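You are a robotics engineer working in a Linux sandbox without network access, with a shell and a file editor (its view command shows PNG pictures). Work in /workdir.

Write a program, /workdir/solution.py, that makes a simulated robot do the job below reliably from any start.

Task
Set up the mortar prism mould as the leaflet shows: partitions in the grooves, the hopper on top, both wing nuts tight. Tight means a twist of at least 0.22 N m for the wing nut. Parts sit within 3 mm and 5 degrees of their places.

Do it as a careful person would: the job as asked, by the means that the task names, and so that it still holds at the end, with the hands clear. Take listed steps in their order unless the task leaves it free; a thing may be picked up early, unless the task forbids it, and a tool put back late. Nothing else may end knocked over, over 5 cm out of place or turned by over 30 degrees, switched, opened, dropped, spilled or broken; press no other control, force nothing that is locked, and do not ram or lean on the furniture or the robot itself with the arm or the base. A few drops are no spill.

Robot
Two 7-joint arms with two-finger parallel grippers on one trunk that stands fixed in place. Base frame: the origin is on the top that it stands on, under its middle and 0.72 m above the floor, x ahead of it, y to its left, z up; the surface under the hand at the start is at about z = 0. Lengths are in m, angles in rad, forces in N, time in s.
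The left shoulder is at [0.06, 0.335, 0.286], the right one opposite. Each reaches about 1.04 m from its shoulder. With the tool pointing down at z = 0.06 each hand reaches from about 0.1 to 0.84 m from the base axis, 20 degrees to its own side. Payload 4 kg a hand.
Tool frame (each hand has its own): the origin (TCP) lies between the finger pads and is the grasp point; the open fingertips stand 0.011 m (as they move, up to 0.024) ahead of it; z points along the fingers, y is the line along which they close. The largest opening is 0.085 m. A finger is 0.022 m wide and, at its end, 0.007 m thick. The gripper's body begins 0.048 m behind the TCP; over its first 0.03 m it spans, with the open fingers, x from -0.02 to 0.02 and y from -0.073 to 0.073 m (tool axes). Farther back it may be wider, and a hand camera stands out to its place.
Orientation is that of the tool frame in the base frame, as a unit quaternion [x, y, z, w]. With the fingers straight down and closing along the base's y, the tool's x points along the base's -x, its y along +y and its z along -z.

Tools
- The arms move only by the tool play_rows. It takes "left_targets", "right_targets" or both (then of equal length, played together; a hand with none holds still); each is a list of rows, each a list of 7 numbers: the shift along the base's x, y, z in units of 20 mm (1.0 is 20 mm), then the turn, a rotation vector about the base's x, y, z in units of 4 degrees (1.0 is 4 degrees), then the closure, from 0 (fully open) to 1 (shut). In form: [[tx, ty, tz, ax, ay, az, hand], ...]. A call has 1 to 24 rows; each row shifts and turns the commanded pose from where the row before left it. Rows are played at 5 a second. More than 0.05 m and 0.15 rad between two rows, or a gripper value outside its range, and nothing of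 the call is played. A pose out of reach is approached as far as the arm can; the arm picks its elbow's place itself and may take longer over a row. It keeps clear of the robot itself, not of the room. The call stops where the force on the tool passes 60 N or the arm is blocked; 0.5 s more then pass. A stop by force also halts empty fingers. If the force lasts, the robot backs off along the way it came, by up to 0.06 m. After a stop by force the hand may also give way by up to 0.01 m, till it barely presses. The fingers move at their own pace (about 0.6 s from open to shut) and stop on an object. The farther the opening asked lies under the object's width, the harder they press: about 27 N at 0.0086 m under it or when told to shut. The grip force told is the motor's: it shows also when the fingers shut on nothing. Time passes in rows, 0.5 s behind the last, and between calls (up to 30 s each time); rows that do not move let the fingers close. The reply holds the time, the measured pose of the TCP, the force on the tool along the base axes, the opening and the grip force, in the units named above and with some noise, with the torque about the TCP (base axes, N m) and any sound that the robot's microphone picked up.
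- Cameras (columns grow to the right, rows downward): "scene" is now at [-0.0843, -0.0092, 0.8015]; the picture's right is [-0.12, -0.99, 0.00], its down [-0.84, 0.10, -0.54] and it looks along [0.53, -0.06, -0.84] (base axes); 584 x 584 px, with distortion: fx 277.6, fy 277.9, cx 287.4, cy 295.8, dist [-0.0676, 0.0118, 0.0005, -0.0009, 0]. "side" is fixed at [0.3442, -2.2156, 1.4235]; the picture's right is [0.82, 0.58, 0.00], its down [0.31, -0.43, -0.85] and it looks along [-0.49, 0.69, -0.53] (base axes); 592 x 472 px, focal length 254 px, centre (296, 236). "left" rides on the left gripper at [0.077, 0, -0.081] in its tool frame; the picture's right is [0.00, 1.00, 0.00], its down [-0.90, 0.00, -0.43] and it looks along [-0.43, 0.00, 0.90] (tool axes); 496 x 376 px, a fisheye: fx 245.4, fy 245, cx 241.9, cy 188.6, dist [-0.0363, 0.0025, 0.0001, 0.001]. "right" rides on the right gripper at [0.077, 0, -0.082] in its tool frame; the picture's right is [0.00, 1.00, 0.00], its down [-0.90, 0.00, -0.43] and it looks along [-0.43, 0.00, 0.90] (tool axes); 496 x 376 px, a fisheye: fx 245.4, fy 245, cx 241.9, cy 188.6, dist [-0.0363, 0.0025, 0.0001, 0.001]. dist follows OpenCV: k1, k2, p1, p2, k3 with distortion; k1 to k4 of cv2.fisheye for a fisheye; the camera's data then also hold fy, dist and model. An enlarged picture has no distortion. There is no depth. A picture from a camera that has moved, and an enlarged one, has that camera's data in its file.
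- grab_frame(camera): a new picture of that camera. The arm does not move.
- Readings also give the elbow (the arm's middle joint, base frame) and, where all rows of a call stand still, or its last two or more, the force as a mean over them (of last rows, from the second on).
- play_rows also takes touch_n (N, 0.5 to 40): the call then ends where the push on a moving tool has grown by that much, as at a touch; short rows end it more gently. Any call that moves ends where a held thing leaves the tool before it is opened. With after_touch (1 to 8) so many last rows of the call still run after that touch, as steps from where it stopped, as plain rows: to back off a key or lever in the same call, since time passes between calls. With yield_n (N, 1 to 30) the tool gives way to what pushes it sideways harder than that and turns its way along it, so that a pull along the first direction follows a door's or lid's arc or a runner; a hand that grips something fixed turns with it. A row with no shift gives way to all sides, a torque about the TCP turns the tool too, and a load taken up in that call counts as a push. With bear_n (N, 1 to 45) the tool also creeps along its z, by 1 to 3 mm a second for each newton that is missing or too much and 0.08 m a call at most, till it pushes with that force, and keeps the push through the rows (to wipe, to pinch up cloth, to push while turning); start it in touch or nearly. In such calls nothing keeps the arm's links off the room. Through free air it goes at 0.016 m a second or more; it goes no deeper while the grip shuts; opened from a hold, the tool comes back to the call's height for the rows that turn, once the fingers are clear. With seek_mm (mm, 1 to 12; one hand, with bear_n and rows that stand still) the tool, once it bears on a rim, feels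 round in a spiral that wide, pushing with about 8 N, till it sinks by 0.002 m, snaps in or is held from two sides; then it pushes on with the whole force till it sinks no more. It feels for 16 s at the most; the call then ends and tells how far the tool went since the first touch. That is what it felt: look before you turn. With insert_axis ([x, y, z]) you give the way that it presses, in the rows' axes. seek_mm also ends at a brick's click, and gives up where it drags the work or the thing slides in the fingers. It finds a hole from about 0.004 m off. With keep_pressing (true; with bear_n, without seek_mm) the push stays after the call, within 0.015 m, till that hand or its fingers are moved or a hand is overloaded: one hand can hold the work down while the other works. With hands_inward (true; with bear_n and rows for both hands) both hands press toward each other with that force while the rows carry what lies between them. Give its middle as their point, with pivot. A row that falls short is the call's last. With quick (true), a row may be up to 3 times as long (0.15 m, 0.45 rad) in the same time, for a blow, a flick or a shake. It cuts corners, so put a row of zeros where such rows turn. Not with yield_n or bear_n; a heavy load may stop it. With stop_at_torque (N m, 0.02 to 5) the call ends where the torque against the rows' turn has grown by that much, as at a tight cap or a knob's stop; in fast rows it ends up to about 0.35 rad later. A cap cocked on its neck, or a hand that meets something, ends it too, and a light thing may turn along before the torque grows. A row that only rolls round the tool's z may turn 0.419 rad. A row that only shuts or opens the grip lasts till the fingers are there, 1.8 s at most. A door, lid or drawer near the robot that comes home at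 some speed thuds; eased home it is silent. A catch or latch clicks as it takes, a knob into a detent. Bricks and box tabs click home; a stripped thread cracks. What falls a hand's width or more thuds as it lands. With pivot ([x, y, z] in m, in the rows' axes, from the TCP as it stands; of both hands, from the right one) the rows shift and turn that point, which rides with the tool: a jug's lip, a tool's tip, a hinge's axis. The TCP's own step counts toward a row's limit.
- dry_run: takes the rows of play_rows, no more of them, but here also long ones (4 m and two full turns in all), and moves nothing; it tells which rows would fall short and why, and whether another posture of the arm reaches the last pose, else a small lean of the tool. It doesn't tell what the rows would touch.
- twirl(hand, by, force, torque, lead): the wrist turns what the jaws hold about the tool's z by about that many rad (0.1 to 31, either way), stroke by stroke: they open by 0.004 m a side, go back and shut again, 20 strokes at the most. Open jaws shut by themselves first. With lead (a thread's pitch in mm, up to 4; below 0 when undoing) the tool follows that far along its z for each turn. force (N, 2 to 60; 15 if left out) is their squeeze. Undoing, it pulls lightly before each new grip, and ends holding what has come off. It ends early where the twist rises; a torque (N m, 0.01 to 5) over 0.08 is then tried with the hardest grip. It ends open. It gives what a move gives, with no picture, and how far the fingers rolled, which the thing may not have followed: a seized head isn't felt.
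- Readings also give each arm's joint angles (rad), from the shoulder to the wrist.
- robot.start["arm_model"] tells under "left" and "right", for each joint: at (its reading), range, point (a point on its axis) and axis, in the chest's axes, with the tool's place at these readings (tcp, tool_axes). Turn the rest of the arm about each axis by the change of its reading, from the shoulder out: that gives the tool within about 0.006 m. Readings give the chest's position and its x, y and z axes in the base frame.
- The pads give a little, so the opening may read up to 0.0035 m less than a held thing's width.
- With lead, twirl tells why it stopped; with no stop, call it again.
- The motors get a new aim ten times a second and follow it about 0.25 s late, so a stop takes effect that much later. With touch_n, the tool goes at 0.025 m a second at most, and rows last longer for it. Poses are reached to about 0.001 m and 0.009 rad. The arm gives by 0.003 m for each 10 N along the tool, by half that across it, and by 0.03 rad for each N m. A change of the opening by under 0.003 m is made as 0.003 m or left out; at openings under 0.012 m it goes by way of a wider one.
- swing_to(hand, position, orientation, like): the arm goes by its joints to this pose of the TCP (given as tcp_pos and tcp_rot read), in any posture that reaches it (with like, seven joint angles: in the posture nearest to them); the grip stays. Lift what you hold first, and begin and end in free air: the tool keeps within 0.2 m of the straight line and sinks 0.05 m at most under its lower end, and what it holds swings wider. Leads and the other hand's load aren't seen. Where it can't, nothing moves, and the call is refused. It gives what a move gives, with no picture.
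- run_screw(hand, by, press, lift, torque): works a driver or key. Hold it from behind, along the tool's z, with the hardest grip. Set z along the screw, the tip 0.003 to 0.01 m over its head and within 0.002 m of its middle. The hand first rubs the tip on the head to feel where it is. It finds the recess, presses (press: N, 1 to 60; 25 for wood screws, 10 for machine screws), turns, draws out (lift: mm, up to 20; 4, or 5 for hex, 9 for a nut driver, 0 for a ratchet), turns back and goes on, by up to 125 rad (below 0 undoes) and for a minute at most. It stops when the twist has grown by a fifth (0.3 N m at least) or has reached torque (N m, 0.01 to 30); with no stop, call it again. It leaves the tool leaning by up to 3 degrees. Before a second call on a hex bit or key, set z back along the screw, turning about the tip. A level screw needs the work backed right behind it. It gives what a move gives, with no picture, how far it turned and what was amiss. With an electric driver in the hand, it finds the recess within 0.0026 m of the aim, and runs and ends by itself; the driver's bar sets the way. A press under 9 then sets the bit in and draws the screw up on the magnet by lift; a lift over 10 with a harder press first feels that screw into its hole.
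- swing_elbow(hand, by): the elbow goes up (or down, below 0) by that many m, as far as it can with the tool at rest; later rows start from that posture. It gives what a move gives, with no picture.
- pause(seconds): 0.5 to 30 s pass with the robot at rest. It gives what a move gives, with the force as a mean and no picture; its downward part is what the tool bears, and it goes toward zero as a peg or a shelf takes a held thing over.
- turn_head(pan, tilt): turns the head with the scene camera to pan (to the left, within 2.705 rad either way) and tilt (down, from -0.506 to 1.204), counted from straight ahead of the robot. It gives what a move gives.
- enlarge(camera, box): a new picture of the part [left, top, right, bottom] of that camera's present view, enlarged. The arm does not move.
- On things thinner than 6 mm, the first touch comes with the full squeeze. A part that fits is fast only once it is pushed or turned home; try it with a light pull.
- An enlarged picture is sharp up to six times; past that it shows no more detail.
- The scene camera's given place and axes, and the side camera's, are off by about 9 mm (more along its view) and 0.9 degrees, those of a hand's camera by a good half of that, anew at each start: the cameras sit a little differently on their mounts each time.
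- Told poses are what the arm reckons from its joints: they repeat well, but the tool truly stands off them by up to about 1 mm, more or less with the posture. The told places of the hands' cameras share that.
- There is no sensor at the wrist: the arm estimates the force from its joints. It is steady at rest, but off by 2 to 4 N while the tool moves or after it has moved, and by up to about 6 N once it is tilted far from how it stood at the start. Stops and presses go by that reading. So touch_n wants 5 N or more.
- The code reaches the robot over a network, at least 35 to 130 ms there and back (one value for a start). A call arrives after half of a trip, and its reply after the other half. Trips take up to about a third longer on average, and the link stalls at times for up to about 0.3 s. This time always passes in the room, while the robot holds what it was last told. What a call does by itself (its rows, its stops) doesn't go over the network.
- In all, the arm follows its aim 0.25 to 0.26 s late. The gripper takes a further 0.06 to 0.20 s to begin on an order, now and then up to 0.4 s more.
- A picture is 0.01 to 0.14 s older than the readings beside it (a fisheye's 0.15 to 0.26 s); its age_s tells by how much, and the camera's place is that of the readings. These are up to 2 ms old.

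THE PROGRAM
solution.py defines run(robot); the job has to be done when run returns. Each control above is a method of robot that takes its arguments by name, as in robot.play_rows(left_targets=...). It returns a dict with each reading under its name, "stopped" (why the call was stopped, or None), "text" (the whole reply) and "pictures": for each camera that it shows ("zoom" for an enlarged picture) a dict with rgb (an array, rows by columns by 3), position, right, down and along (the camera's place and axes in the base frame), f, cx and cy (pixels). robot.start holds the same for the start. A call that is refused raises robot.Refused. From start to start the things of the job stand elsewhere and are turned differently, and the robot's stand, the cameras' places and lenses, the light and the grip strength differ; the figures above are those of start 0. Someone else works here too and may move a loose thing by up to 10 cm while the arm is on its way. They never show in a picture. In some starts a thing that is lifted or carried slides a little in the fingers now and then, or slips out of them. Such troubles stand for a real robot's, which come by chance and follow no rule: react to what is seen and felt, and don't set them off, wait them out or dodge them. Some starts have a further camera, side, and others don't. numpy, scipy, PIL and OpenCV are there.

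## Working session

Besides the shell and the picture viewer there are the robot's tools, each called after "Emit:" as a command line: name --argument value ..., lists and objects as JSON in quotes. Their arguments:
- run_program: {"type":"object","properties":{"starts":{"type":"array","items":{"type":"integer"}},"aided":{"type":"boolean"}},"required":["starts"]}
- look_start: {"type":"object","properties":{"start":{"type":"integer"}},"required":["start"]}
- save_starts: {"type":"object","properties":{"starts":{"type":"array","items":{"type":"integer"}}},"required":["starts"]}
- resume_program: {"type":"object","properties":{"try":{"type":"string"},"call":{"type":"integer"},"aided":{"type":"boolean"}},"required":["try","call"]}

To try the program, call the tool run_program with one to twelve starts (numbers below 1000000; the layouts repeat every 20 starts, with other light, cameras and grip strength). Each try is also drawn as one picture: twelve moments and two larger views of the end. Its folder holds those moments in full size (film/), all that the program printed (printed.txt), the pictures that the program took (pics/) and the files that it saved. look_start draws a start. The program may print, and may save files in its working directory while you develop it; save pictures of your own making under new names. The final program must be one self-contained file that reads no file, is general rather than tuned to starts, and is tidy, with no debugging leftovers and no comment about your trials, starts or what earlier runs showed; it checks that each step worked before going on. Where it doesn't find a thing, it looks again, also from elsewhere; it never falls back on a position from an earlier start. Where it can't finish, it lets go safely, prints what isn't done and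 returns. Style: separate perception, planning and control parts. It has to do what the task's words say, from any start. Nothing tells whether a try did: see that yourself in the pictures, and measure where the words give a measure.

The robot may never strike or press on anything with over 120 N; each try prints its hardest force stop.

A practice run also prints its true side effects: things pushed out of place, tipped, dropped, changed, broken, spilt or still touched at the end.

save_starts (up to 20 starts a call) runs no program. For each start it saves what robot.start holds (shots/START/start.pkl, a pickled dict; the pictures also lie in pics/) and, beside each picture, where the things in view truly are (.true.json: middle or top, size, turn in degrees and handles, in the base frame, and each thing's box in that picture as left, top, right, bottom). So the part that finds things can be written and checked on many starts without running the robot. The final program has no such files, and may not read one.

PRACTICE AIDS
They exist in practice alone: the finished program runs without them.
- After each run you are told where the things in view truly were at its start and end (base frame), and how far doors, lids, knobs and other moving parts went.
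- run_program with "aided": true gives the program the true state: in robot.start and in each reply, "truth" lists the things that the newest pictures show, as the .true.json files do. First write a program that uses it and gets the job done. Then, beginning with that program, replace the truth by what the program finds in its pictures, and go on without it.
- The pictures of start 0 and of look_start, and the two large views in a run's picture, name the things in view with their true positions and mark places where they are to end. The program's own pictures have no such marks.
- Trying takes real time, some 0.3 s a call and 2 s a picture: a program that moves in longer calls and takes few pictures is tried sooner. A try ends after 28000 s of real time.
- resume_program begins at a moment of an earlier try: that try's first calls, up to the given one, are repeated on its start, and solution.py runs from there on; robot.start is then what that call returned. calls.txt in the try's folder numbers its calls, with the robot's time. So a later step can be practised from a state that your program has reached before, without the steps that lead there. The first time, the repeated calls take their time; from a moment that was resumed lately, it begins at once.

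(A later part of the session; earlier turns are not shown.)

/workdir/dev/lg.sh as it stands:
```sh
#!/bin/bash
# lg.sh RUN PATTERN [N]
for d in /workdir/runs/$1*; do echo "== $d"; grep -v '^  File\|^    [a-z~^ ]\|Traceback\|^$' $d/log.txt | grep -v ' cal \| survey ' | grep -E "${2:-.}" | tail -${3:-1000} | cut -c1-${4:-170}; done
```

```bash
cd /workdir/dev; for s in 1 5 11 15; do echo == $s; grep -B9 'does not go in' ../runs/054_start$s/log.txt | grep -E 'nosed|felt|lowered|truth|SETB|seek|!' | cut -c1-150; done
```

```text
== 1
 157 p33 239s    nosed [-2.5  0.1 -1.   0.2 -3.4 -0.3] [-1.8  0.4 -3.8] [-0.16, -0.1, 0.09]
 158 p33 244s    felt [-0.6  0.4 -8.9 -0.  -0.2  0.1] [-3.1 -0.8 -3.4] [0.1, -0.31, 0.07]
 159 p34 244s      truth [([0.209, -0.092, 0.06], -90.0, 1)] [ 0.2094 -0.0907  0.0635]
 161 p34 248s   lowered [ 0.6 -0.1  2.9  0.1 -0.3  0.2] [-1.7 -0.9 -5.7]
 165 p36 252s SETBACK Setback('the partition does not go in')
 213 p44 340s    nosed [ 0.9 -0.7 -1.2  0.2 -4.3  0.1] [-0.6  6.  -5.2] [0.18, 0.01, -0.21]
 214 p44 345s    felt [ 1.6 -0.3 -8.  -0.2  0.4 -0.1] [ 1.7  8.1 -2.3] [0.04, 0.14, -0.05]
 215 p45 345s      truth [([0.209, -0.096, 0.06], 90.0, 0)] [ 0.2073 -0.0895  0.0646]
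 216 p45 347s   lowered [ 2.7 -0.4 20.5 -0.3 -0.1 -0.1] [ 0.8  1.2 -4.1]
 220 p47 350s SETBACK Setback('the partition does not go in')
 500 p107 909s    nosed [ 0.8 -1.1  0.1 -0.  -3.7 -0.3] [-3.3 -4.4 -3.8] [-0.55, -0.42, -0.11]
 501 p107 914s    felt [ 1.6  0.1 -7.   0.2 -0.3  0. ] [-4.  -7.2 -2.4] [-0.27, -0.53, -0.22]
 502 p108 914s      truth [([0.36, -0.092, 0.062], 89.0, 2)] [ 0.3592 -0.0925  0.0649]
 503 p108 916s   lowered [ 3.   0.2 20.7  0.3 -0.5 -0. ] [-1.5 -3.2 -6.3]
 507 p110 919s SETBACK Setback('the partition does not go in')
== 5
 392 p76 760s    nosed [-2.7 -0.9 -1.2 -0.1 -3.3 -0.2] [-0.6 -0.1 -4.3] [0.06, -0.33, 0.01]
 393 p76 765s    felt [ 0.   0.3 -9.  -0.3  0.1  0.1] [-2.3  0.2 -6.1] [0.02, -0.38, -0.06]
 394 p77 765s      truth [([0.259, -0.092, 0.059], -90.0, 1)] [ 0.259  -0.0936  0.0628]
 396 p77 768s   lowered [-0.3  0.4  4.2 -0.3  0.1  0.1] [-2.  -1.7 -5.4]
 400 p79 772s SETBACK Setback('the partition does not go in')
 432 p87 811s    nosed [-2.3 -0.1 -1.7 -0.2 -3.4 -0.1] [-1.2 -1.  -7. ] [0.23, -0.22, 0.1]
 433 p87 816s    felt [-0.   0.7 -8.5 -0.   0.4 -0.1] [-1.8 -0.1 -5.9] [0.27, -0.24, 0.04]
 434 p88 816s      truth [([0.259, -0.092, 0.06], -90.0, 1)] [ 0.2595 -0.0929  0.0632]
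 436 p88 819s   lowered [0.1 0.2 3.6 0.1 0.5 0. ] [-1.6 -0.7 -5.9]
 440 p90 822s SETBACK Setback('the partition does not go in')
 509 p105 916s    nosed [-2.3 -0.7 -1.6  0.  -3.5  0. ] [-1.4 -2.7 -5.6] [0.27, -0.31, -0.07]
 510 p105 921s    felt [-0.7  0.5 -8.3  0.1  0.3  0. ] [-2.  -2.4 -5.5] [0.28, -0.16, 0.15]
 511 p106 921s      truth [([0.309, -0.089, 0.062], 91.0, 0)] [ 0.3087 -0.0929  0.063 ]
 512 p106 922s   lowered [ 0.5  0.6 18.6  0.1  0.4 -0.1] [-0.8 -4.1 -6.2]
 516 p108 925s SETBACK Setback('the partition does not go in')
== 11
 357 p61 813s   ! play_rows the left tool went since the first touch: [-0.0174, -0.0005, -0.0007] stopped in row 2 (left hand): it sank and bears agai
 358 p61 814s   lowered [24.4 -1.3 13.3  0.9  1.4 -0.2] [ 0.2  1.2 -5.2]
 366 p63 822s    seek from 15.7
 367 p63 830s   ! play_rows the left tool went since the first touch: [-0.0375, -0.0038, -0.0038] stopped in row 2 (left hand): it sank and bears agai
 368 p63 832s   lowered [39.6  2.5  6.6 -2.5  5.  -5.3] [-1.   2.2 -3.2]
 371 p64 834s SETBACK Setback('the end plate does not go in')
 610 p113 1227s    nosed [-2.   0.6 -0.7  0.1 -3.3  0.2] [-0.4 -2.3 -5.4] [-0.08, -0.07, 0.11]
 611 p113 1232s    felt [-1.1  1.  -7.5  0.2 -0.3  0.3] [ 0.6  0.9 -1.8] [-0.53, -0.39, 0.19]
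 612 p114 1232s      truth [([0.408, 0.109, 0.067], -90.0, 3)] [0.4102 0.108  0.0647]
 613 p114 1233s   lowered [-0.1 -0.1 23.8  0.1 -0.2  0.3] [ 3.  -2.8 -6.9]
 617 p116 1236s SETBACK Setback('the partition does not go in')
== 15
 183 p40 343s    nosed [-2.2 -0.2 -1.5 -0.  -3.2  0. ] [-1.2 -2.6 -5.8] [-0.03, -0.13, 0.08]
 184 p40 348s    felt [-1.1  0.5 -8.9 -0.1 -0.1 -0.2] [-2.4 -0.2 -5.2] [0.01, -0.45, 0.35]
 185 p41 348s      truth [([0.308, -0.091, 0.06], -90.0, 1)] [ 0.3092 -0.091   0.0634]
 187 p41 352s   lowered [-0.6  0.2  3.2 -0.1  0.2 -0.2] [-2.2  0.5 -5.8]
 191 p43 355s SETBACK Setback('the partition does not go in')
 253 p58 439s    nosed [-1.5  0.3 -0.6  0.2 -3.4  0.4] [-1.5 -3.1 -3.7] [0.04, -0.27, 0.18]
 254 p58 444s    felt [-0.6  0.  -9.4 -0.1 -0.1  0.1] [-2.3 -1.9 -6.8] [0.16, -0.3, 0.05]
 255 p59 444s      truth [([0.357, -0.089, 0.061], 90.0, 1)] [ 0.3584 -0.0911  0.0632]
 257 p59 447s   lowered [ 0.9 -0.2  2.6  0.1 -0.4 -0. ] [-1.9 -3.7 -3.8]
 261 p61 451s SETBACK Setback('the partition does not go in')
```

```bash
cd /workdir/dev; ./lg.sh 054_start11 '.' 2000 170 | grep -v pull | sed -n '8,90p'
```

```text
  68 p20 88s   misfit end plate [-1.3441 -0.1734  0.3109] 0.3
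  68 p20 88s   seated? end plate 0.08 429
  68 p20 88s ----
  68 p20 88s   ease [-0.1 -0.  -0.3  2.  -0.   1.2 -0.2]
  69 p20 113s   swing right [ 0.3327 -0.2724  0.2791] [-0.1 -0.  -0.3  2.  -0.   1.2 -0.2]
  73 p21 119s  see end plate upright (0.3378 0.2977 0.0246) 0 s0.98 was [ 0.7 -0.3  2.  -1.6  0.   0.1]
  73 p21 119s PLAN left slot pitch-35 roll0 bite20 open30 c2.6
  78 p21 127s   grasp w=0.0139 40.2
  84 p22 135s   held [ 0.5 -0.4  0.1  0.3  0.  -0.2] 0.99 207
  87 p23 137s   held [ 0.1 -0.1  0.2  0.  -0.1  0. ] 0.96 203
  87 p23 137s   mould [ 0.3  0.6  0.1 -0.  -0.   0. ] 
  89 p23 140s   lowered [-0.3  0.3  0.2 -0.4 -0.2 -0.3] [-2.1  0.7 -4.8]
  94 p24 144s   mould [ 0.2  0.5 -0.  -0.1 -0.   0.1] 
  94 p24 144s   misfit end plate [-0.3513  0.2315 -0.3799] 0.3
  94 p24 144s   seated? end plate 1.0 251
  94 p24 144s ----
  94 p24 144s   ease [-0.1 -0.  -0.3  2.  -0.   1.2 -0.2]
  95 p24 150s   swing right [ 0.3328 -0.2725  0.2786] [-0.1 -0.  -0.3  2.  -0.   1.2 -0.2]
  98 p24 159s   swing left [0.2582 0.4286 0.2003] [-1.4  0.3 -1.2  2.2  0.3  1.1 -0. ]
 101 p25 161s  see end plate upright (0.2427 0.4298 0.0257) 0 s0.99 was [ 0.6 -0.4  1.2 -1.1 -0.   0.1]
 101 p25 161s PLAN left -> end plate upright (0.3336 0.1068 0.0320) 0 s1.00 pitch-12 roll0 bite20 open30 c1.7
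 106 p25 169s   grasp w=0.0139 39.4
 111 p25 175s   ease [-0.1 -0.  -0.3  2.  -0.   1.2 -0.2]
 112 p25 179s   swing right [ 0.3331 -0.2729  0.2799] [-0.1 -0.  -0.3  2.  -0.   1.2 -0.2]
 115 p25 184s   swing left [0.2156 0.4295 0.1999] [-0.7  0.4 -0.6  2.1  0.3  1.4 -0. ]
 119 p25 191s   grasp w=0.0139 40.0
 152 p25 499s   grasp w=0.0139 39.9
 157 p25 505s SETBACK Jammed('the end plate does not come free')
 211 p41 572s   mould [ 0.6 -0.5 -0.4  0.   0.   0.1] 
 211 p41 572s   misfit end plate [-1.2188  0.8975  0.1347] 0.3
 211 p41 572s   seated? end plate 0.1 613
 211 p41 572s   TRUE grooved end plate [0.245, 0.43, 0.041] -90.0 8 ('askew', array([-0., -1.,  1.]))
 211 p41 572s ----
 215 p42 604s  see end plate askew (0.2455 0.4298 0.0408) 0 s0.96 was [ 0.6  0.8 -0.9 -0.2 -0.6  0.3]
 219 p43 608s  see end plate askew (0.2450 0.4301 0.0405) 0 s0.97 was [-0.6  0.3 -0.3  0.6  0.9 -0. ]
 219 p43 608s PLAN left -> end plate upright (0.3336 0.1068 0.0320) 0 s1.00 pitch-25 roll-0 bite20 open30 c3.1
 224 p43 616s   grasp w=0.0139 40.2
 234 p43 628s   grasp w=0.0139 39.4
 250 p43 667s   grasp w=0.0139 39.3
 254 p44 671s   held [  2.   -0.7   1.1  -0.1 -13.8   0.5] 0.64 201
 258 p45 677s   held [-3.6 -0.3 -1.5 -0.1  6.4 -0.2] 0.65 201
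 260 p45 681s   down [ 343.   108.    56.5 -172.7   -1.1   50.2] [ 1.1  1.8 -6.3] 0.0139
 264 p46 684s      truth [([0.372, 0.108, 0.032], -89.0, 0)] [0.3336 0.1068 0.032 ]
 264 p46 684s ----
 272 p47 696s  see end plate askew (0.3403 0.1075 0.0305) -179 s0.68 was [   6.7    0.7   -1.5    1.8   -5.6 -179.8]
 276 p48 700s  see end plate askew (0.3426 0.1066 0.0293) -179 s0.61 was [-2.3  0.9 -1.3  2.2 -2.   0.1]
 276 p48 700s PLAN right -> end plate upright (0.3336 0.1068 0.0320) -179 s1.00 pitch0 roll6 bite20 open30 c1.8
 281 p48 707s   grasp w=0.0139 39.8
 286 p49 712s   held [-0.5 -0.6 -0.3  0.2  2.2  0.1] 0.57 244
 288 p49 716s   down [ 333.7  106.3   56.  -179.6   -0.5    3.2] [-1.4  0.6 -4.5] 0.0139
 292 p50 719s      truth [([0.363, 0.107, 0.032], -90.0, 0)] [0.3336 0.1068 0.032 ]
 292 p50 719s ----
 295 p50 724s   ease [ 0.8 -0.1  0.6  2.   0.   1.2 -0.2]
 296 p50 731s   swing right [ 0.3332 -0.2927  0.2797] [ 0.5 -0.1  0.3  2.   0.   1.2 -0.2]
 301 p51 739s  see end plate upright (0.3308 0.1056 0.0328) -179 s0.65 was [ 2.8  1.1  0.8  1.4 -0.   0. ]
 301 p51 739s PLAN left slot pitch35 roll1 bite20 open30 c2.2
 306 p51 746s   grasp w=0.0139 39.7
 311 p52 751s   held [ 3.   1.3  4.6 -0.  11.  -0.6] 0.66 218
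 314 p53 753s   held [1.  0.  0.2 0.4 1.1 0.6] 0.77 206
 314 p53 753s   mould [ 1.5  0.6 -0.4  0.  -0.1  0.2] 
 316 p53 756s    seek from 19.7
 317 p53 761s   ! play_rows the left tool went since the first touch: [-0.0205, 0.0005, -0.0001] stopped in row 2 (left hand): it sank and bears again, or is held from tw
 318 p53 762s   lowered [21.4 -1.1 19.6  0.3  0.4 -0.2] [ 2.2  0.4 -4. ]
 321 p54 764s   held [ 0.  -0.1  3.8 -0.  13.   0. ] 0.78 17
 324 p55 767s   held [-1.1  1.3 -2.9 -0.  -7.6 -0.9] 0.53 30
 324 p55 767s   mould [ 1.2  0.2 -0.4  0.  -0.1 -0.1] 
 326 p55 770s    seek from 20.3
 327 p55 775s   ! play_rows the left tool went since the first touch: [-0.0202, 0.0003, 0.0009] stopped in row 2 (left hand): it sank and bears again, or is held from two
 328 p55 776s   lowered [20.7 -1.3 20.2  0.1  3.5 -1. ] [ 3.5  2.7 -2.9]
 331 p56 778s   held [ 0.5  2.  -5.2  0.7 -4.1  1.1] 0.87 175
 334 p57 781s   held [ 0.6 -0.1 -3.9 -0.5  1.9 -0. ] 0.93 175
 334 p57 781s   mould [0. 0. 0. 0. 0. 0.] FAILED
 336 p57 783s    seek from 12.1
 337 p57 788s   ! play_rows the left tool went since the first touch: [-0.0187, 0.0014, -0.0002] stopped in row 2 (left hand): it sank and bears again, or is held from tw
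 338 p57 789s   lowered [19.9  0.6 10.7  0.5  2.3 -0.3] [ 0.5  1.8 -7.4]
 341 p58 791s   held [-0.9 -0.8  4.  -0.2 -1.7 -0.3] 0.84 185
 344 p59 794s   held [ 1.  -0.7  0.3 -0.2 -0.1 -0.5] 0.82 194
 344 p59 794s   mould [ 1.5  0.3 -0.2 -0.  -0.   0. ] 
 346 p59 796s    seek from 15.7
 347 p59 800s   ! play_rows the left tool went since the first touch: [-0.014, 0.0011, 0.0005] stopped in row 2 (left hand): it sank and bears again, or is held from two 
 348 p59 801s   lowered [14.6 -1.3 15.4  0.8  2.1 -0.6] [ 0.   3.4 -4.8]
 351 p60 803s   held [-0.  -0.2  1.6 -0.  15.6  0.1] 0.9 23
 352 p60 805s   ! play_rows the left forearm leant on something, up to 20 N
```

```bash
cd /workdir/dev; cat src/h_parts.py src/i_askew.py
```

```text
def colour_share(views, colour, points):
    """For a two-dimensional array of points, the share of the views that show a colour there."""
    votes = np.zeros((*points.shape[:2], 2))
    for view in views:
        layers = np.dstack([getattr(view.colours, colour) & view.clear, view.clear]).astype(np.float32)
        steepness = (view.eye[2] - points[..., 2]) / np.linalg.norm(points - view.eye, axis=2)
        votes += steepness[..., None] ** 4 * sample(layers, view.project(points))
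    return (votes[..., 0] / (votes[..., 1] + 0.02)).astype(np.float32)


class ColourSlice:
    """A slice through the room at some height over the ground, with each cell's share of a colour.

    The views agree only where a surface of that colour truly lies at that height.
    """

    STEP = 0.002

    def __init__(self, views, colour, height, base, solids):
        xs, ys = np.arange(-0.05, 0.8, self.STEP), np.arange(-0.8, 0.8, self.STEP)
        self.cells = np.stack(np.broadcast_arrays(xs[:, None], ys[None], height), axis=2)
        self.cells[..., 2] += ground_at(base, self.cells)
        self.share, self.base, self.solids = colour_share(views, colour, self.cells), base, solids

    def vacant(self, point):
        return within_reach(point) and self.solids.gaps(point[None] - 0.006 * Z).min() > 3 * MM

    def bars(self, length, width, least=0.35):
        """Level frames of the bars of about that size, with x along them, the clearest first."""
        size = int(np.hypot(*self.share.shape))
        middle = np.array(self.share.shape[::-1]) / 2
        along, across = round(length / self.STEP) | 1, round(width / self.STEP) | 1
        flank, end = across // 2 + 4, along // 2 + 6
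        peaks = []
        for angle in np.arange(0, 180, 3.0):
            M = cv2.getRotationMatrix2D(tuple(middle), angle, 1.0)
            M[:, 2] += size / 2 - middle
            turned = cv2.warpAffine(self.share, M, (size, size))
            strip, cap = cv2.blur(turned, (3, along)), cv2.blur(turned, (across, 5))
            score = (cv2.blur(turned, (across, along))
                     - 0.5 * (np.roll(strip, flank, axis=1) + np.roll(strip, -flank, axis=1))
                     - 0.1 * (np.roll(cap, end, axis=0) + np.roll(cap, -end, axis=0)))
            back = cv2.invertAffineTransform(M)
            for row, column in np.argwhere((score > least) & (score >= cv2.dilate(score, disc(3)))):
                y, x = back @ (column, row, 1) * self.STEP + self.cells[0, 0, [1, 0]]
                peaks.append((score[row, column], x, y, np.arctan2(back[0, 1], back[1, 1])))
        frames, taken = [], Solids()
        spine = np.linspace(-0.45, 0.45, 31)[:, None] * length * X
        for _, x, y, yaw in sorted(peaks, reverse=True):
            frame = flat_pose(x, y, self.cells[0, 0, 2] + ground_at(self.base, (x, y, 0)), yaw)
            if self.vacant(frame[:3, 3]) and taken.gaps(apply(frame, spine)).min(initial=1) > 4 * MM:
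                frames.append(frame)
                taken += box(-length / 2, length / 2, -width / 2, width / 2, -1, 1).at(frame)
        return frames


def nearest_views(views, place, count=4):
    """The views that show a place from nearest."""
    showing = [view for view in views if view.sees(place[None])[0]]
    return sorted(showing, key=lambda view: np.linalg.norm(view.eye - place))[:count]


def top_match(views, plate):
    """How well a plate's top face fills a patch of steel, with none round it: 1 at best."""
    hx, hy, hz = np.abs(plate.rest.shape.points).max(axis=0)
    xs, ys = np.linspace(4 * MM - hx, hx - 4 * MM, 40), np.linspace(2.5 * MM - hy, hy - 2.5 * MM, 20)
    lines = [lattice(xs, [b * (hy + out)], [hz]) for out in (-2 * MM, 2.5 * MM) for b in (-1, 1)]
    lines += [lattice([-hx - out, hx + out], ys, [hz]) for out in (-3 * MM, 4 * MM)]
    shares = colour_share(views, "steel", apply(plate.frame, lines))
    return float(shares.mean(axis=1) @ (0.25, 0.25, -0.25, -0.25, 0.5, -0.5))


def plate_guesses(frame, lying, ground):
    """Every way in which a plate could make a bar at that frame."""
    return [Thing(kind, rest, flat_pose(*frame[:2, 3], ground + rest.height, yaw_of(frame) + yaw), 0, ground)
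            for kind in (PARTITION, END_PLATE) for rest in kind.rests if rest.name == lying
            for yaw in np.arange(0, rest.period - 1, np.pi)]


def find_level_plates(views, base, fixed):
    groups, plates = [], []
    for lying, height, width in (("upright", PLATE_HEIGHT + 2.5 * MM, 0.009), ("flat", 0.012, 0.037)):
        bars = ColourSlice(views, "steel", height, base, fixed).bars(0.166, width)
        groups += [plate_guesses(frame, lying, ground_at(base, frame[:3, 3])) for frame in bars]
    for rivals in groups:
        others = fixed + union(other[0].solids for other in groups if other is not rivals)
        near = nearest_views(views, rivals[0].place)
        fits = [rival.fitted(near, 0.006, others) for rival in rivals]
        for fit in fits:
            fit.score = (fit.score + top_match(near, fit)) / 2
        plates.append(max(fits, key=lambda fit: fit.score))
    return plates


def best_fit(views, rivals, reach, others):
    """Fit the likelier of the silhouette matches to the edges, and keep the best by both measures."""
    rivals = sorted(rivals, key=lambda rival: -rival.score)
    rivals = [rival for rival in rivals[:5] if rival.score > rivals[0].score - 0.12]
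    fits = [rival.fitted(views, reach, others) for rival in rivals]
    for fit, rival in zip(fits, rivals):
        fit.score = (2 * fit.score + rival.score) / 3
    return max(fits, key=lambda fit: fit.score, default=None)


def find_coloured(views, kind, base, others, ground=None):
    """The hoppers, sleeves or nuts that at least two views agree on; on the bench or base plate, or at a given height."""
    sightings = [poses for view in views for poses in find_by_colour(view, kind, ground, base) if poses[0].score > 0.5]
    sightings = [poses for poses in sightings if others.gaps(poses[0].place[None] + 0.01 * Z).min() > 3 * MM]
    sightings.sort(key=lambda poses: -poses[0].score)
    size, found = np.abs(kind.shape.points[:, :2]).max(), []
    while sightings and len(found) < kind.count + 3:
        first = sightings[0][0]
        agreeing = [poses for poses in sightings if distance(poses[0].frame, first.frame) < 0.4 * size + 0.007]
        sightings = [poses for poses in sightings if distance(poses[0].frame, first.frame) > size + 0.007]
        if len(agreeing) > 1:
            rivals = [thing for poses in agreeing[:2] for thing in poses[:3]]
            found.append(best_fit(nearest_views(views, first.place), rivals, 0.003 + 0.03 * size, others))
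    return found


def apart(things):
    """The things without those that are poorer sightings of another."""
    return [thing for thing in things
            if not any(other.score > thing.score and distance(other.frame, thing.frame) < 0.018 for other in things)]


def find_parts(views, base, fixed, wanted, mishaps):
    """The loose parts. Of look-alikes, those near the base plate are taken to be its own."""

    def likeliest(found):
        def merit(thing):
            return thing.score - max(distance(thing.frame, base.frame) - 0.5, 0)

        found = sorted((thing for thing in found if merit(thing) > 0.48), key=merit, reverse=True)
        return [thing for kind in PARTS for thing in [t for t in found if t.kind is kind][:wanted[kind] + 1]]

    plates = wanted[END_PLATE] + wanted[PARTITION]
    things = likeliest(find_plates(views, base, fixed, plates, mishaps)) if plates else []
    for kind in (HOPPER, SLEEVE, NUT):
        others = fixed + union(thing.solids for thing in things)
        found = find_coloured(views, kind, base, others) if wanted[kind] else []
        if kind is HOPPER and wanted[kind] and mishaps and all(thing.score < SURE for thing in found):
            found += filter(None, [find_fallen_hopper(views, others)])
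        if kind in SMALL_PARTS and mishaps and sum(thing.score > SURE for thing in found) < wanted[kind]:
            found = apart(found + [thing for ground in LEDGES for thing in find_coloured(views, kind, base, others, ground)
                                   if borne(thing, others)])
        things += likeliest(found)[:wanted[kind]]
    return things


def recognise(view, thing, others):
    """A thing as a close view shows it, or None if it is not about where it was."""
    kind, frame = thing.kind, thing.frame
    if kind in SMALL_PARTS:
        near = [poses for poses in find_by_colour(view, kind, thing.ground) if distance(poses[0].frame, frame) < 0.03]
        rivals = min(near, key=lambda poses: distance(poses[0].frame, frame), default=[])
        found = best_fit([view], rivals, 0.002, others)
        found = found and found.fitted([view], 0.001, others)
    else:
        def refitted(rivals):
            return [rival.fitted([view], 0.01, others).fitted([view], 0.003, others) for rival in rivals]

        fits = refitted([thing] + plate_guesses(frame, thing.rest.name, thing.ground) * (kind is not HOPPER))
        if kind is not HOPPER and (thing.rest.name == "askew" or max(fit.score for fit in fits) < SURE):
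            fits += refitted(askew(other, thing.pose @ S) for other, S in ((PARTITION, np.eye(4)), (END_PLATE, np.eye(4)), (END_PLATE, HALF_TURN)))
        found = max(fits, key=lambda fit: fit.score + 0.03 * (fit.kind is kind) - 0.08 * (fit.rest.name == "askew"))
    return found if found and found.score > 0.5 else None


def fit_held(views, kind, guess, tool, others, jolted=False):
    """The fit of a part in the jaws, where it may have slid down or swung between the pads.

    A partition is seen edge on, which tells little of its swing; unless jolted, it is taken to be as it was grasped.
    """
    across = tool[:3, 1]
    level = unit(np.cross(across, Z))
    pads = pose(guess[:3, 3], np.c_[level, across, np.cross(level, across)])
    in_pads = inverse(pads) @ guess
    shape = Group([(kind.shape, in_pads)])
    swings = jolted or kind is not PARTITION
    sideways = 3 * MM if jolted or kind in (END_PLATE, HOPPER) else MM
    sigma = [sideways, MM, 4 * MM, 0.012, 0.1 if swings else 0.002, 0.05 if kind is NUT else 0.012]
    starts = [lifted(pads, -sunk * MM) for sunk in (0, 4, 8, 12)]
    if kind is NUT and tilt_of(guess) < 0.2:
        starts += [start @ turn(Z, yaw * DEG) for start in starts for yaw in (-22, 22)]
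        sigma[5] = 0.3
    fits = [fit_shape(views, shape, start, sigma, 0.002, others, prior=pads) for start in starts]
    if jolted or swings and max(fit.support for fit in fits) < 0.75:
        starts = [lifted(pads, -sunk * MM) @ turn(Y, angle * DEG) for angle in (-5, 5, -10, 10, -15, 15) for sunk in (-4, 0, 5)]
        fits += [fit_shape(views, shape, start, sigma, 0.003, others, prior=pads) for start in starts]
    best = max(fits, key=lambda fit: fit.support - 4 * distance(fit.pose, pads))
    best = fit_shape(views, shape, best.pose, sigma, 0.0015, others, prior=pads)
    best.pose = best.pose @ in_pads
    return best


def fit_offered(view, kind, guess, others):
    """The fit of a plate that the other hand holds out by its edges; it may have slid or rolled there."""
    sigma = [5 * MM, 4 * MM, 3 * MM, 0.15, 0.03, 0.06]
    starts = [lifted(guess, -sunk * MM) @ turn(X, roll * DEG) for sunk in (0, 5) for roll in (0, -15, 15, -30, 30)]
    fits = [fit_shape([view], kind.shape, start, sigma, 0.004, others, prior=guess) for start in starts]
    return max(fits, key=lambda fit: fit.support - 0.2 * angle_between(fit.pose, guess))


def fit_mould(views, scene, guess, others):
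    """The frame of the base plate, by all that shows of the mould as it stands."""
    sigma = [MM, MM, 0.5 * MM, 0.002, 0.002, 0.005]
    fit = fit_shape(views, scene.mould(), guess, sigma, 0.002, others)
    return fit.pose if fit.support > 0.4 else guess


def misfit(kind, part, seat):
    """How far a part is from its seat: in place, and in turn."""
    if kind in SMALL_PARTS:
        return distance(part, seat), min(tilt_of(part), np.pi - tilt_of(part))
    return distance(part, seat), min(angle_between(part @ S, seat) for S in symmetries(kind, flips=True))


def find_seated(views, scene, frame, slot, guesses):
    """The part that sits right in a slot, or None; and its pose for these views' arm, whose `frame` of the base plate is given."""
    kind = slot.kind
    frame = fit_mould(views, scene, frame, kind.shape.solids.at(guesses[0]))
    back, others = scene.base.frame @ inverse(frame), scene.mould().solids.at(frame)
    sigma = [1.5 * MM, 1.5 * MM, MM, 0.01, 0.01, 0.2 if kind is NUT else 0.01]
    fit = max((fit_shape(views, kind.shape, guess, sigma, 0.003, others) for guess in guesses), key=lambda fit: fit.support)
    thing = standing(kind, back @ fit.pose)
    off, turned = misfit(kind, thing.pose, scene.seat(slot))
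    say('  seated?', kind.name, round(fit.support, 2), fit.count)
    return thing if fit.support > 0.5 and off < 3.5 * MM + NUT_TRAVEL * (kind is NUT) and turned < 3 * DEG else None, fit.pose


# ======================================================================
# Perception: parts that have fallen and lie askew
# ======================================================================

SURE, FALL_REACH = 0.7, 0.22


class ColourField:
    """For one view, how far points show outside the patches of a colour (below 0: inside)."""

    def __init__(self, view, colour):
        mask = getattr(view.colours, colour)
        outside, inside = (ndimage.distance_transform_edt(~(m & view.clear)) for m in (mask, ~mask))
        self.view, self.layers = view, np.dstack([outside - inside, view.clear]).astype(np.float32)

    def at(self, poses, points):
        """For each pose and each point that it carries: that distance in m, and whether the point shows."""
        placed = points @ poses[:, :3, :3].transpose(0, 2, 1) + poses[:, None, :3, 3]
        pixels, shows = np.moveaxis(sample(self.layers, self.view.project(placed)), 2, 0)
        return pixels * np.linalg.norm(poses[:, None, :3, 3] - self.view.eye, axis=2) / self.view.f[0], shows


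def plate_match(fields, kind, poses, blur):
    """How well a plate at each pose explains the patches of steel: 1 at best.

    Only the faces that mirror the ceiling look like steel; the others take the colour of what they stand on.
    """
    half, normals = np.abs(kind.shape.points).max(axis=0), np.array([Y, Z, -Y, -Z])
    corners = normals + np.roll(normals, -1, axis=0)
    points = half * np.concatenate([corners[:, None] + np.linspace(-0.9, 0.9, 6)[:, None] * X,
                                    normals[:, None] + np.array([-1, 1, -0.8, -0.3, 0.3, 0.8])[:, None] * X], axis=1)
    faces = normals @ poses[:, :3, :3].transpose(0, 2, 1)
    gain, total = 0, 0
    for field in fields:
        sight = unit(field.view.eye - poses[:, None, :3, 3])
        facing = (faces * sight).sum(axis=2)
        bright = (facing > 0.1) & (2 * facing * faces[..., 2] - sight[..., 2] > 0.1)
        off, shows = (a.reshape(len(poses), 4, -1) for a in field.at(poses, points.reshape(-1, 3)))
        weights = np.repeat(np.dstack([bright ^ np.roll(bright, -1, axis=1), 3 * bright, bright]), (6, 2, 4), axis=2) * shows
        off[..., 8:] = np.maximum(off[..., 8:], 0)
        gain += (weights * (np.exp(-0.5 * (off / blur) ** 2) - 0.5 * (off > 2 * blur))).sum(axis=(1, 2))
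        total += weights.sum(axis=(1, 2))
    return gain / np.maximum(total, 8 * len(fields))


def hopper_match(fields, kind, poses, blur):
    """The share of a hopper at each pose that shows within the patches of its colour."""
    votes = [field.at(poses, kind.spheres.centres[::6]) for field in fields]
    gain = sum(shows * np.exp(-0.5 * (np.maximum(off, 0) / blur) ** 2) for off, shows in votes)
    return gain.mean(axis=1) / np.maximum(sum(shows for _, shows in votes).mean(axis=1), 0.4 * len(fields))


def climb(match, start, spread):
    """The pose near `start` that matches best, and its match. `spread` is for the shifts in the base's axes and the turns in its own."""
    random, middle, spread = np.random.default_rng(0), np.zeros(6), np.diag(spread)
    for blur in np.geomspace(6 * MM, 1.5 * MM, 8):
        steps = middle + random.standard_normal((160, 6)) @ spread
        poses = np.tile(start, (len(steps), 1, 1))
        poses[:, :3, 3] += steps[:, :3]
        poses[:, :3, :3] = start[:3, :3] @ Rotation.from_rotvec(steps[:, 3:]).as_matrix()
        scores = match(poses, blur)
        best = steps[np.argsort(-scores)[:20]]
        middle = best.mean(axis=0)
        spread = np.linalg.cholesky(np.cov(best.T) + 0.15 * spread.T @ spread).T
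    return scores.max(), poses[scores.argmax()]


def askew(kind, part, score=0.0):
    """The thing for a part at any pose."""
    frame = flat_pose(*part[:3, 3], yaw_of(part))
    rest = Rest("askew", kind.shape, inverse(frame) @ part, part[2, 3], 2 * np.pi, (4 * MM, 0.12, 0.04))
    return Thing(kind, rest, frame, score)


def fit_askew(views, kind, starts, spread, others):
    """The part that shows near one of the starts, in whatever way it lies."""
    fields = [ColourField(view, kind.colour or "steel") for view in views]

    def match(poses, blur):
        placed = kind.spheres.centres[::9] @ poses[:, :3, :3].transpose(0, 2, 1) + poses[:, None, :3, 3]
        sunk = np.minimum(near.gaps(placed.reshape(-1, 3)).min(axis=0).reshape(len(poses), -1), 0).mean(axis=1)
        return (hopper_match if kind is HOPPER else plate_match)(fields, kind, poses, blur) + sunk / (2 * MM)

    near = BENCH + others.only(others.gaps(starts[0][None, :3, 3])[:, 0] < 0.15)
    peaks = sorted((climb(match, start, spread) for start in starts), key=lambda peak: -peak[0])
    fits = [askew(kind, part @ S).fitted(views, 0.005, others) for score, part in peaks[:4] if score > peaks[0][0] - 0.15
            for S in (np.eye(4), turn(Z, np.pi))[:1 + (kind is END_PLATE)]]
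    fits = [askew(kind, fit.pose, (fit.score + match(fit.pose[None], 2 * MM)[0]) / 2) for fit in fits]
    return max(fits, key=lambda fit: fit.score)


def unexplained(views, points, solids):
    """The share of the lines of sight through the points that meet none of the solids on their way to the bench."""
    eyes = [view.eye for view in views]
    return np.mean([~solids.hide(eye + (points - eye) * eye[2] / (eye[2] - points[:, 2:]), eye) for eye in eyes])


def find_fallen_plates(views, base, fixed, sure, mishaps):
    """Plates in any attitude, other than the sure ones, near the places of the mishaps."""
    found, spine = [], np.linspace(-0.07, 0.07, 8)[:, None] * X
    for height in (0.012, 0.03, 0.05, 0.08):
        others = fixed + union(plate.solids for plate in sure + [plate for plate in found if plate.score > SURE])
        pale = above_base(others, base).grown(5 * MM)
        for frame in ColourSlice(views, "steel", height, base, others).bars(0.166, 0.028, 0.3):
            near = nearest_views(views, frame[:3, 3], 6)
            if (np.linalg.norm((mishaps - frame[:3, 3])[:, :2], axis=1).min() < FALL_REACH
                    and unexplained(near, apply(frame, spine), pale) > 0.2):
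                starts = [lifted(frame, -0.006) @ turn(X, roll) for roll in np.arange(8) * np.pi / 8]
                found += [fit_askew(near, kind, starts, [0.012, 0.012, 0.012, 0.15, 0.12, 0.1], others) for kind in THICKNESS]
    return found


def above_base(solids, base):
    return solids.only(solids.gaps(base.place[None] + BASE_TOP / 2 * Z)[:, 0] > 0)


def find_plates(views, base, fixed, count, mishaps):
    """The plates that stand or lie level and, where there are too few of them after a mishap, those that lie askew."""
    level = find_level_plates(views, base, fixed)
    sure = [plate for plate in level if plate.score > SURE]
    fallen = find_fallen_plates(views, base, fixed, sure, np.array(mishaps)) if mishaps and len(sure) < count else []
    plates = []
    for plate in sorted(level + fallen, key=lambda plate: -plate.score - 0.05 * (plate in level)):
        others = above_base(fixed, base) + union(other.solids for other in plates)
        middles = apply(plate.pose, plate.kind.spheres.centres)
        if ((others.gaps(middles).min(axis=0) < 0).mean() < 0.2 and (plate in level or borne(plate, others)
                and unexplained(nearest_views(views, plate.place, 6), middles, others.grown(3 * MM)) > 0.15)):
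            plates.append(plate)
    return [askew(plate.kind, plate.pose, plate.score) if propped(plate) else plate for plate in plates]


def propped(plate):
    """Whether a plate that was fitted as lying flat rests on something other than the ground."""
    return plate.rest.name == "flat" and (plate.place[2] > plate.ground + plate.rest.height + 3 * MM or tilt_of(plate.frame) > 0.08)


def find_fallen_hopper(views, others):
    """The hopper in any attitude and at any height, or None."""
    sightings = [(poses[0], view.eye) for view in views for poses in find_by_colour(view, HOPPER)]
    sightings = sorted(sightings, key=lambda sighting: -sighting[0].score)[:3]
    starts = [moved(thing.frame, (eye - thing.place) * height / eye[2]) for thing, eye in sightings for height in (0.01, 0.05, 0.09)]
    if starts:
        return fit_askew(nearest_views(views, starts[0][:3, 3], 6), HOPPER, starts, [0.02, 0.02, 0.02, 0.25, 0.2, 0.15], others)
    return None


def borne(thing, others):
    """Whether something can bear the thing: the bench, low clutter or one of the other solids."""
    return thing.points[:, 2].min() < 0.02 or others.gaps(thing.points).min() < 4 * MM
```

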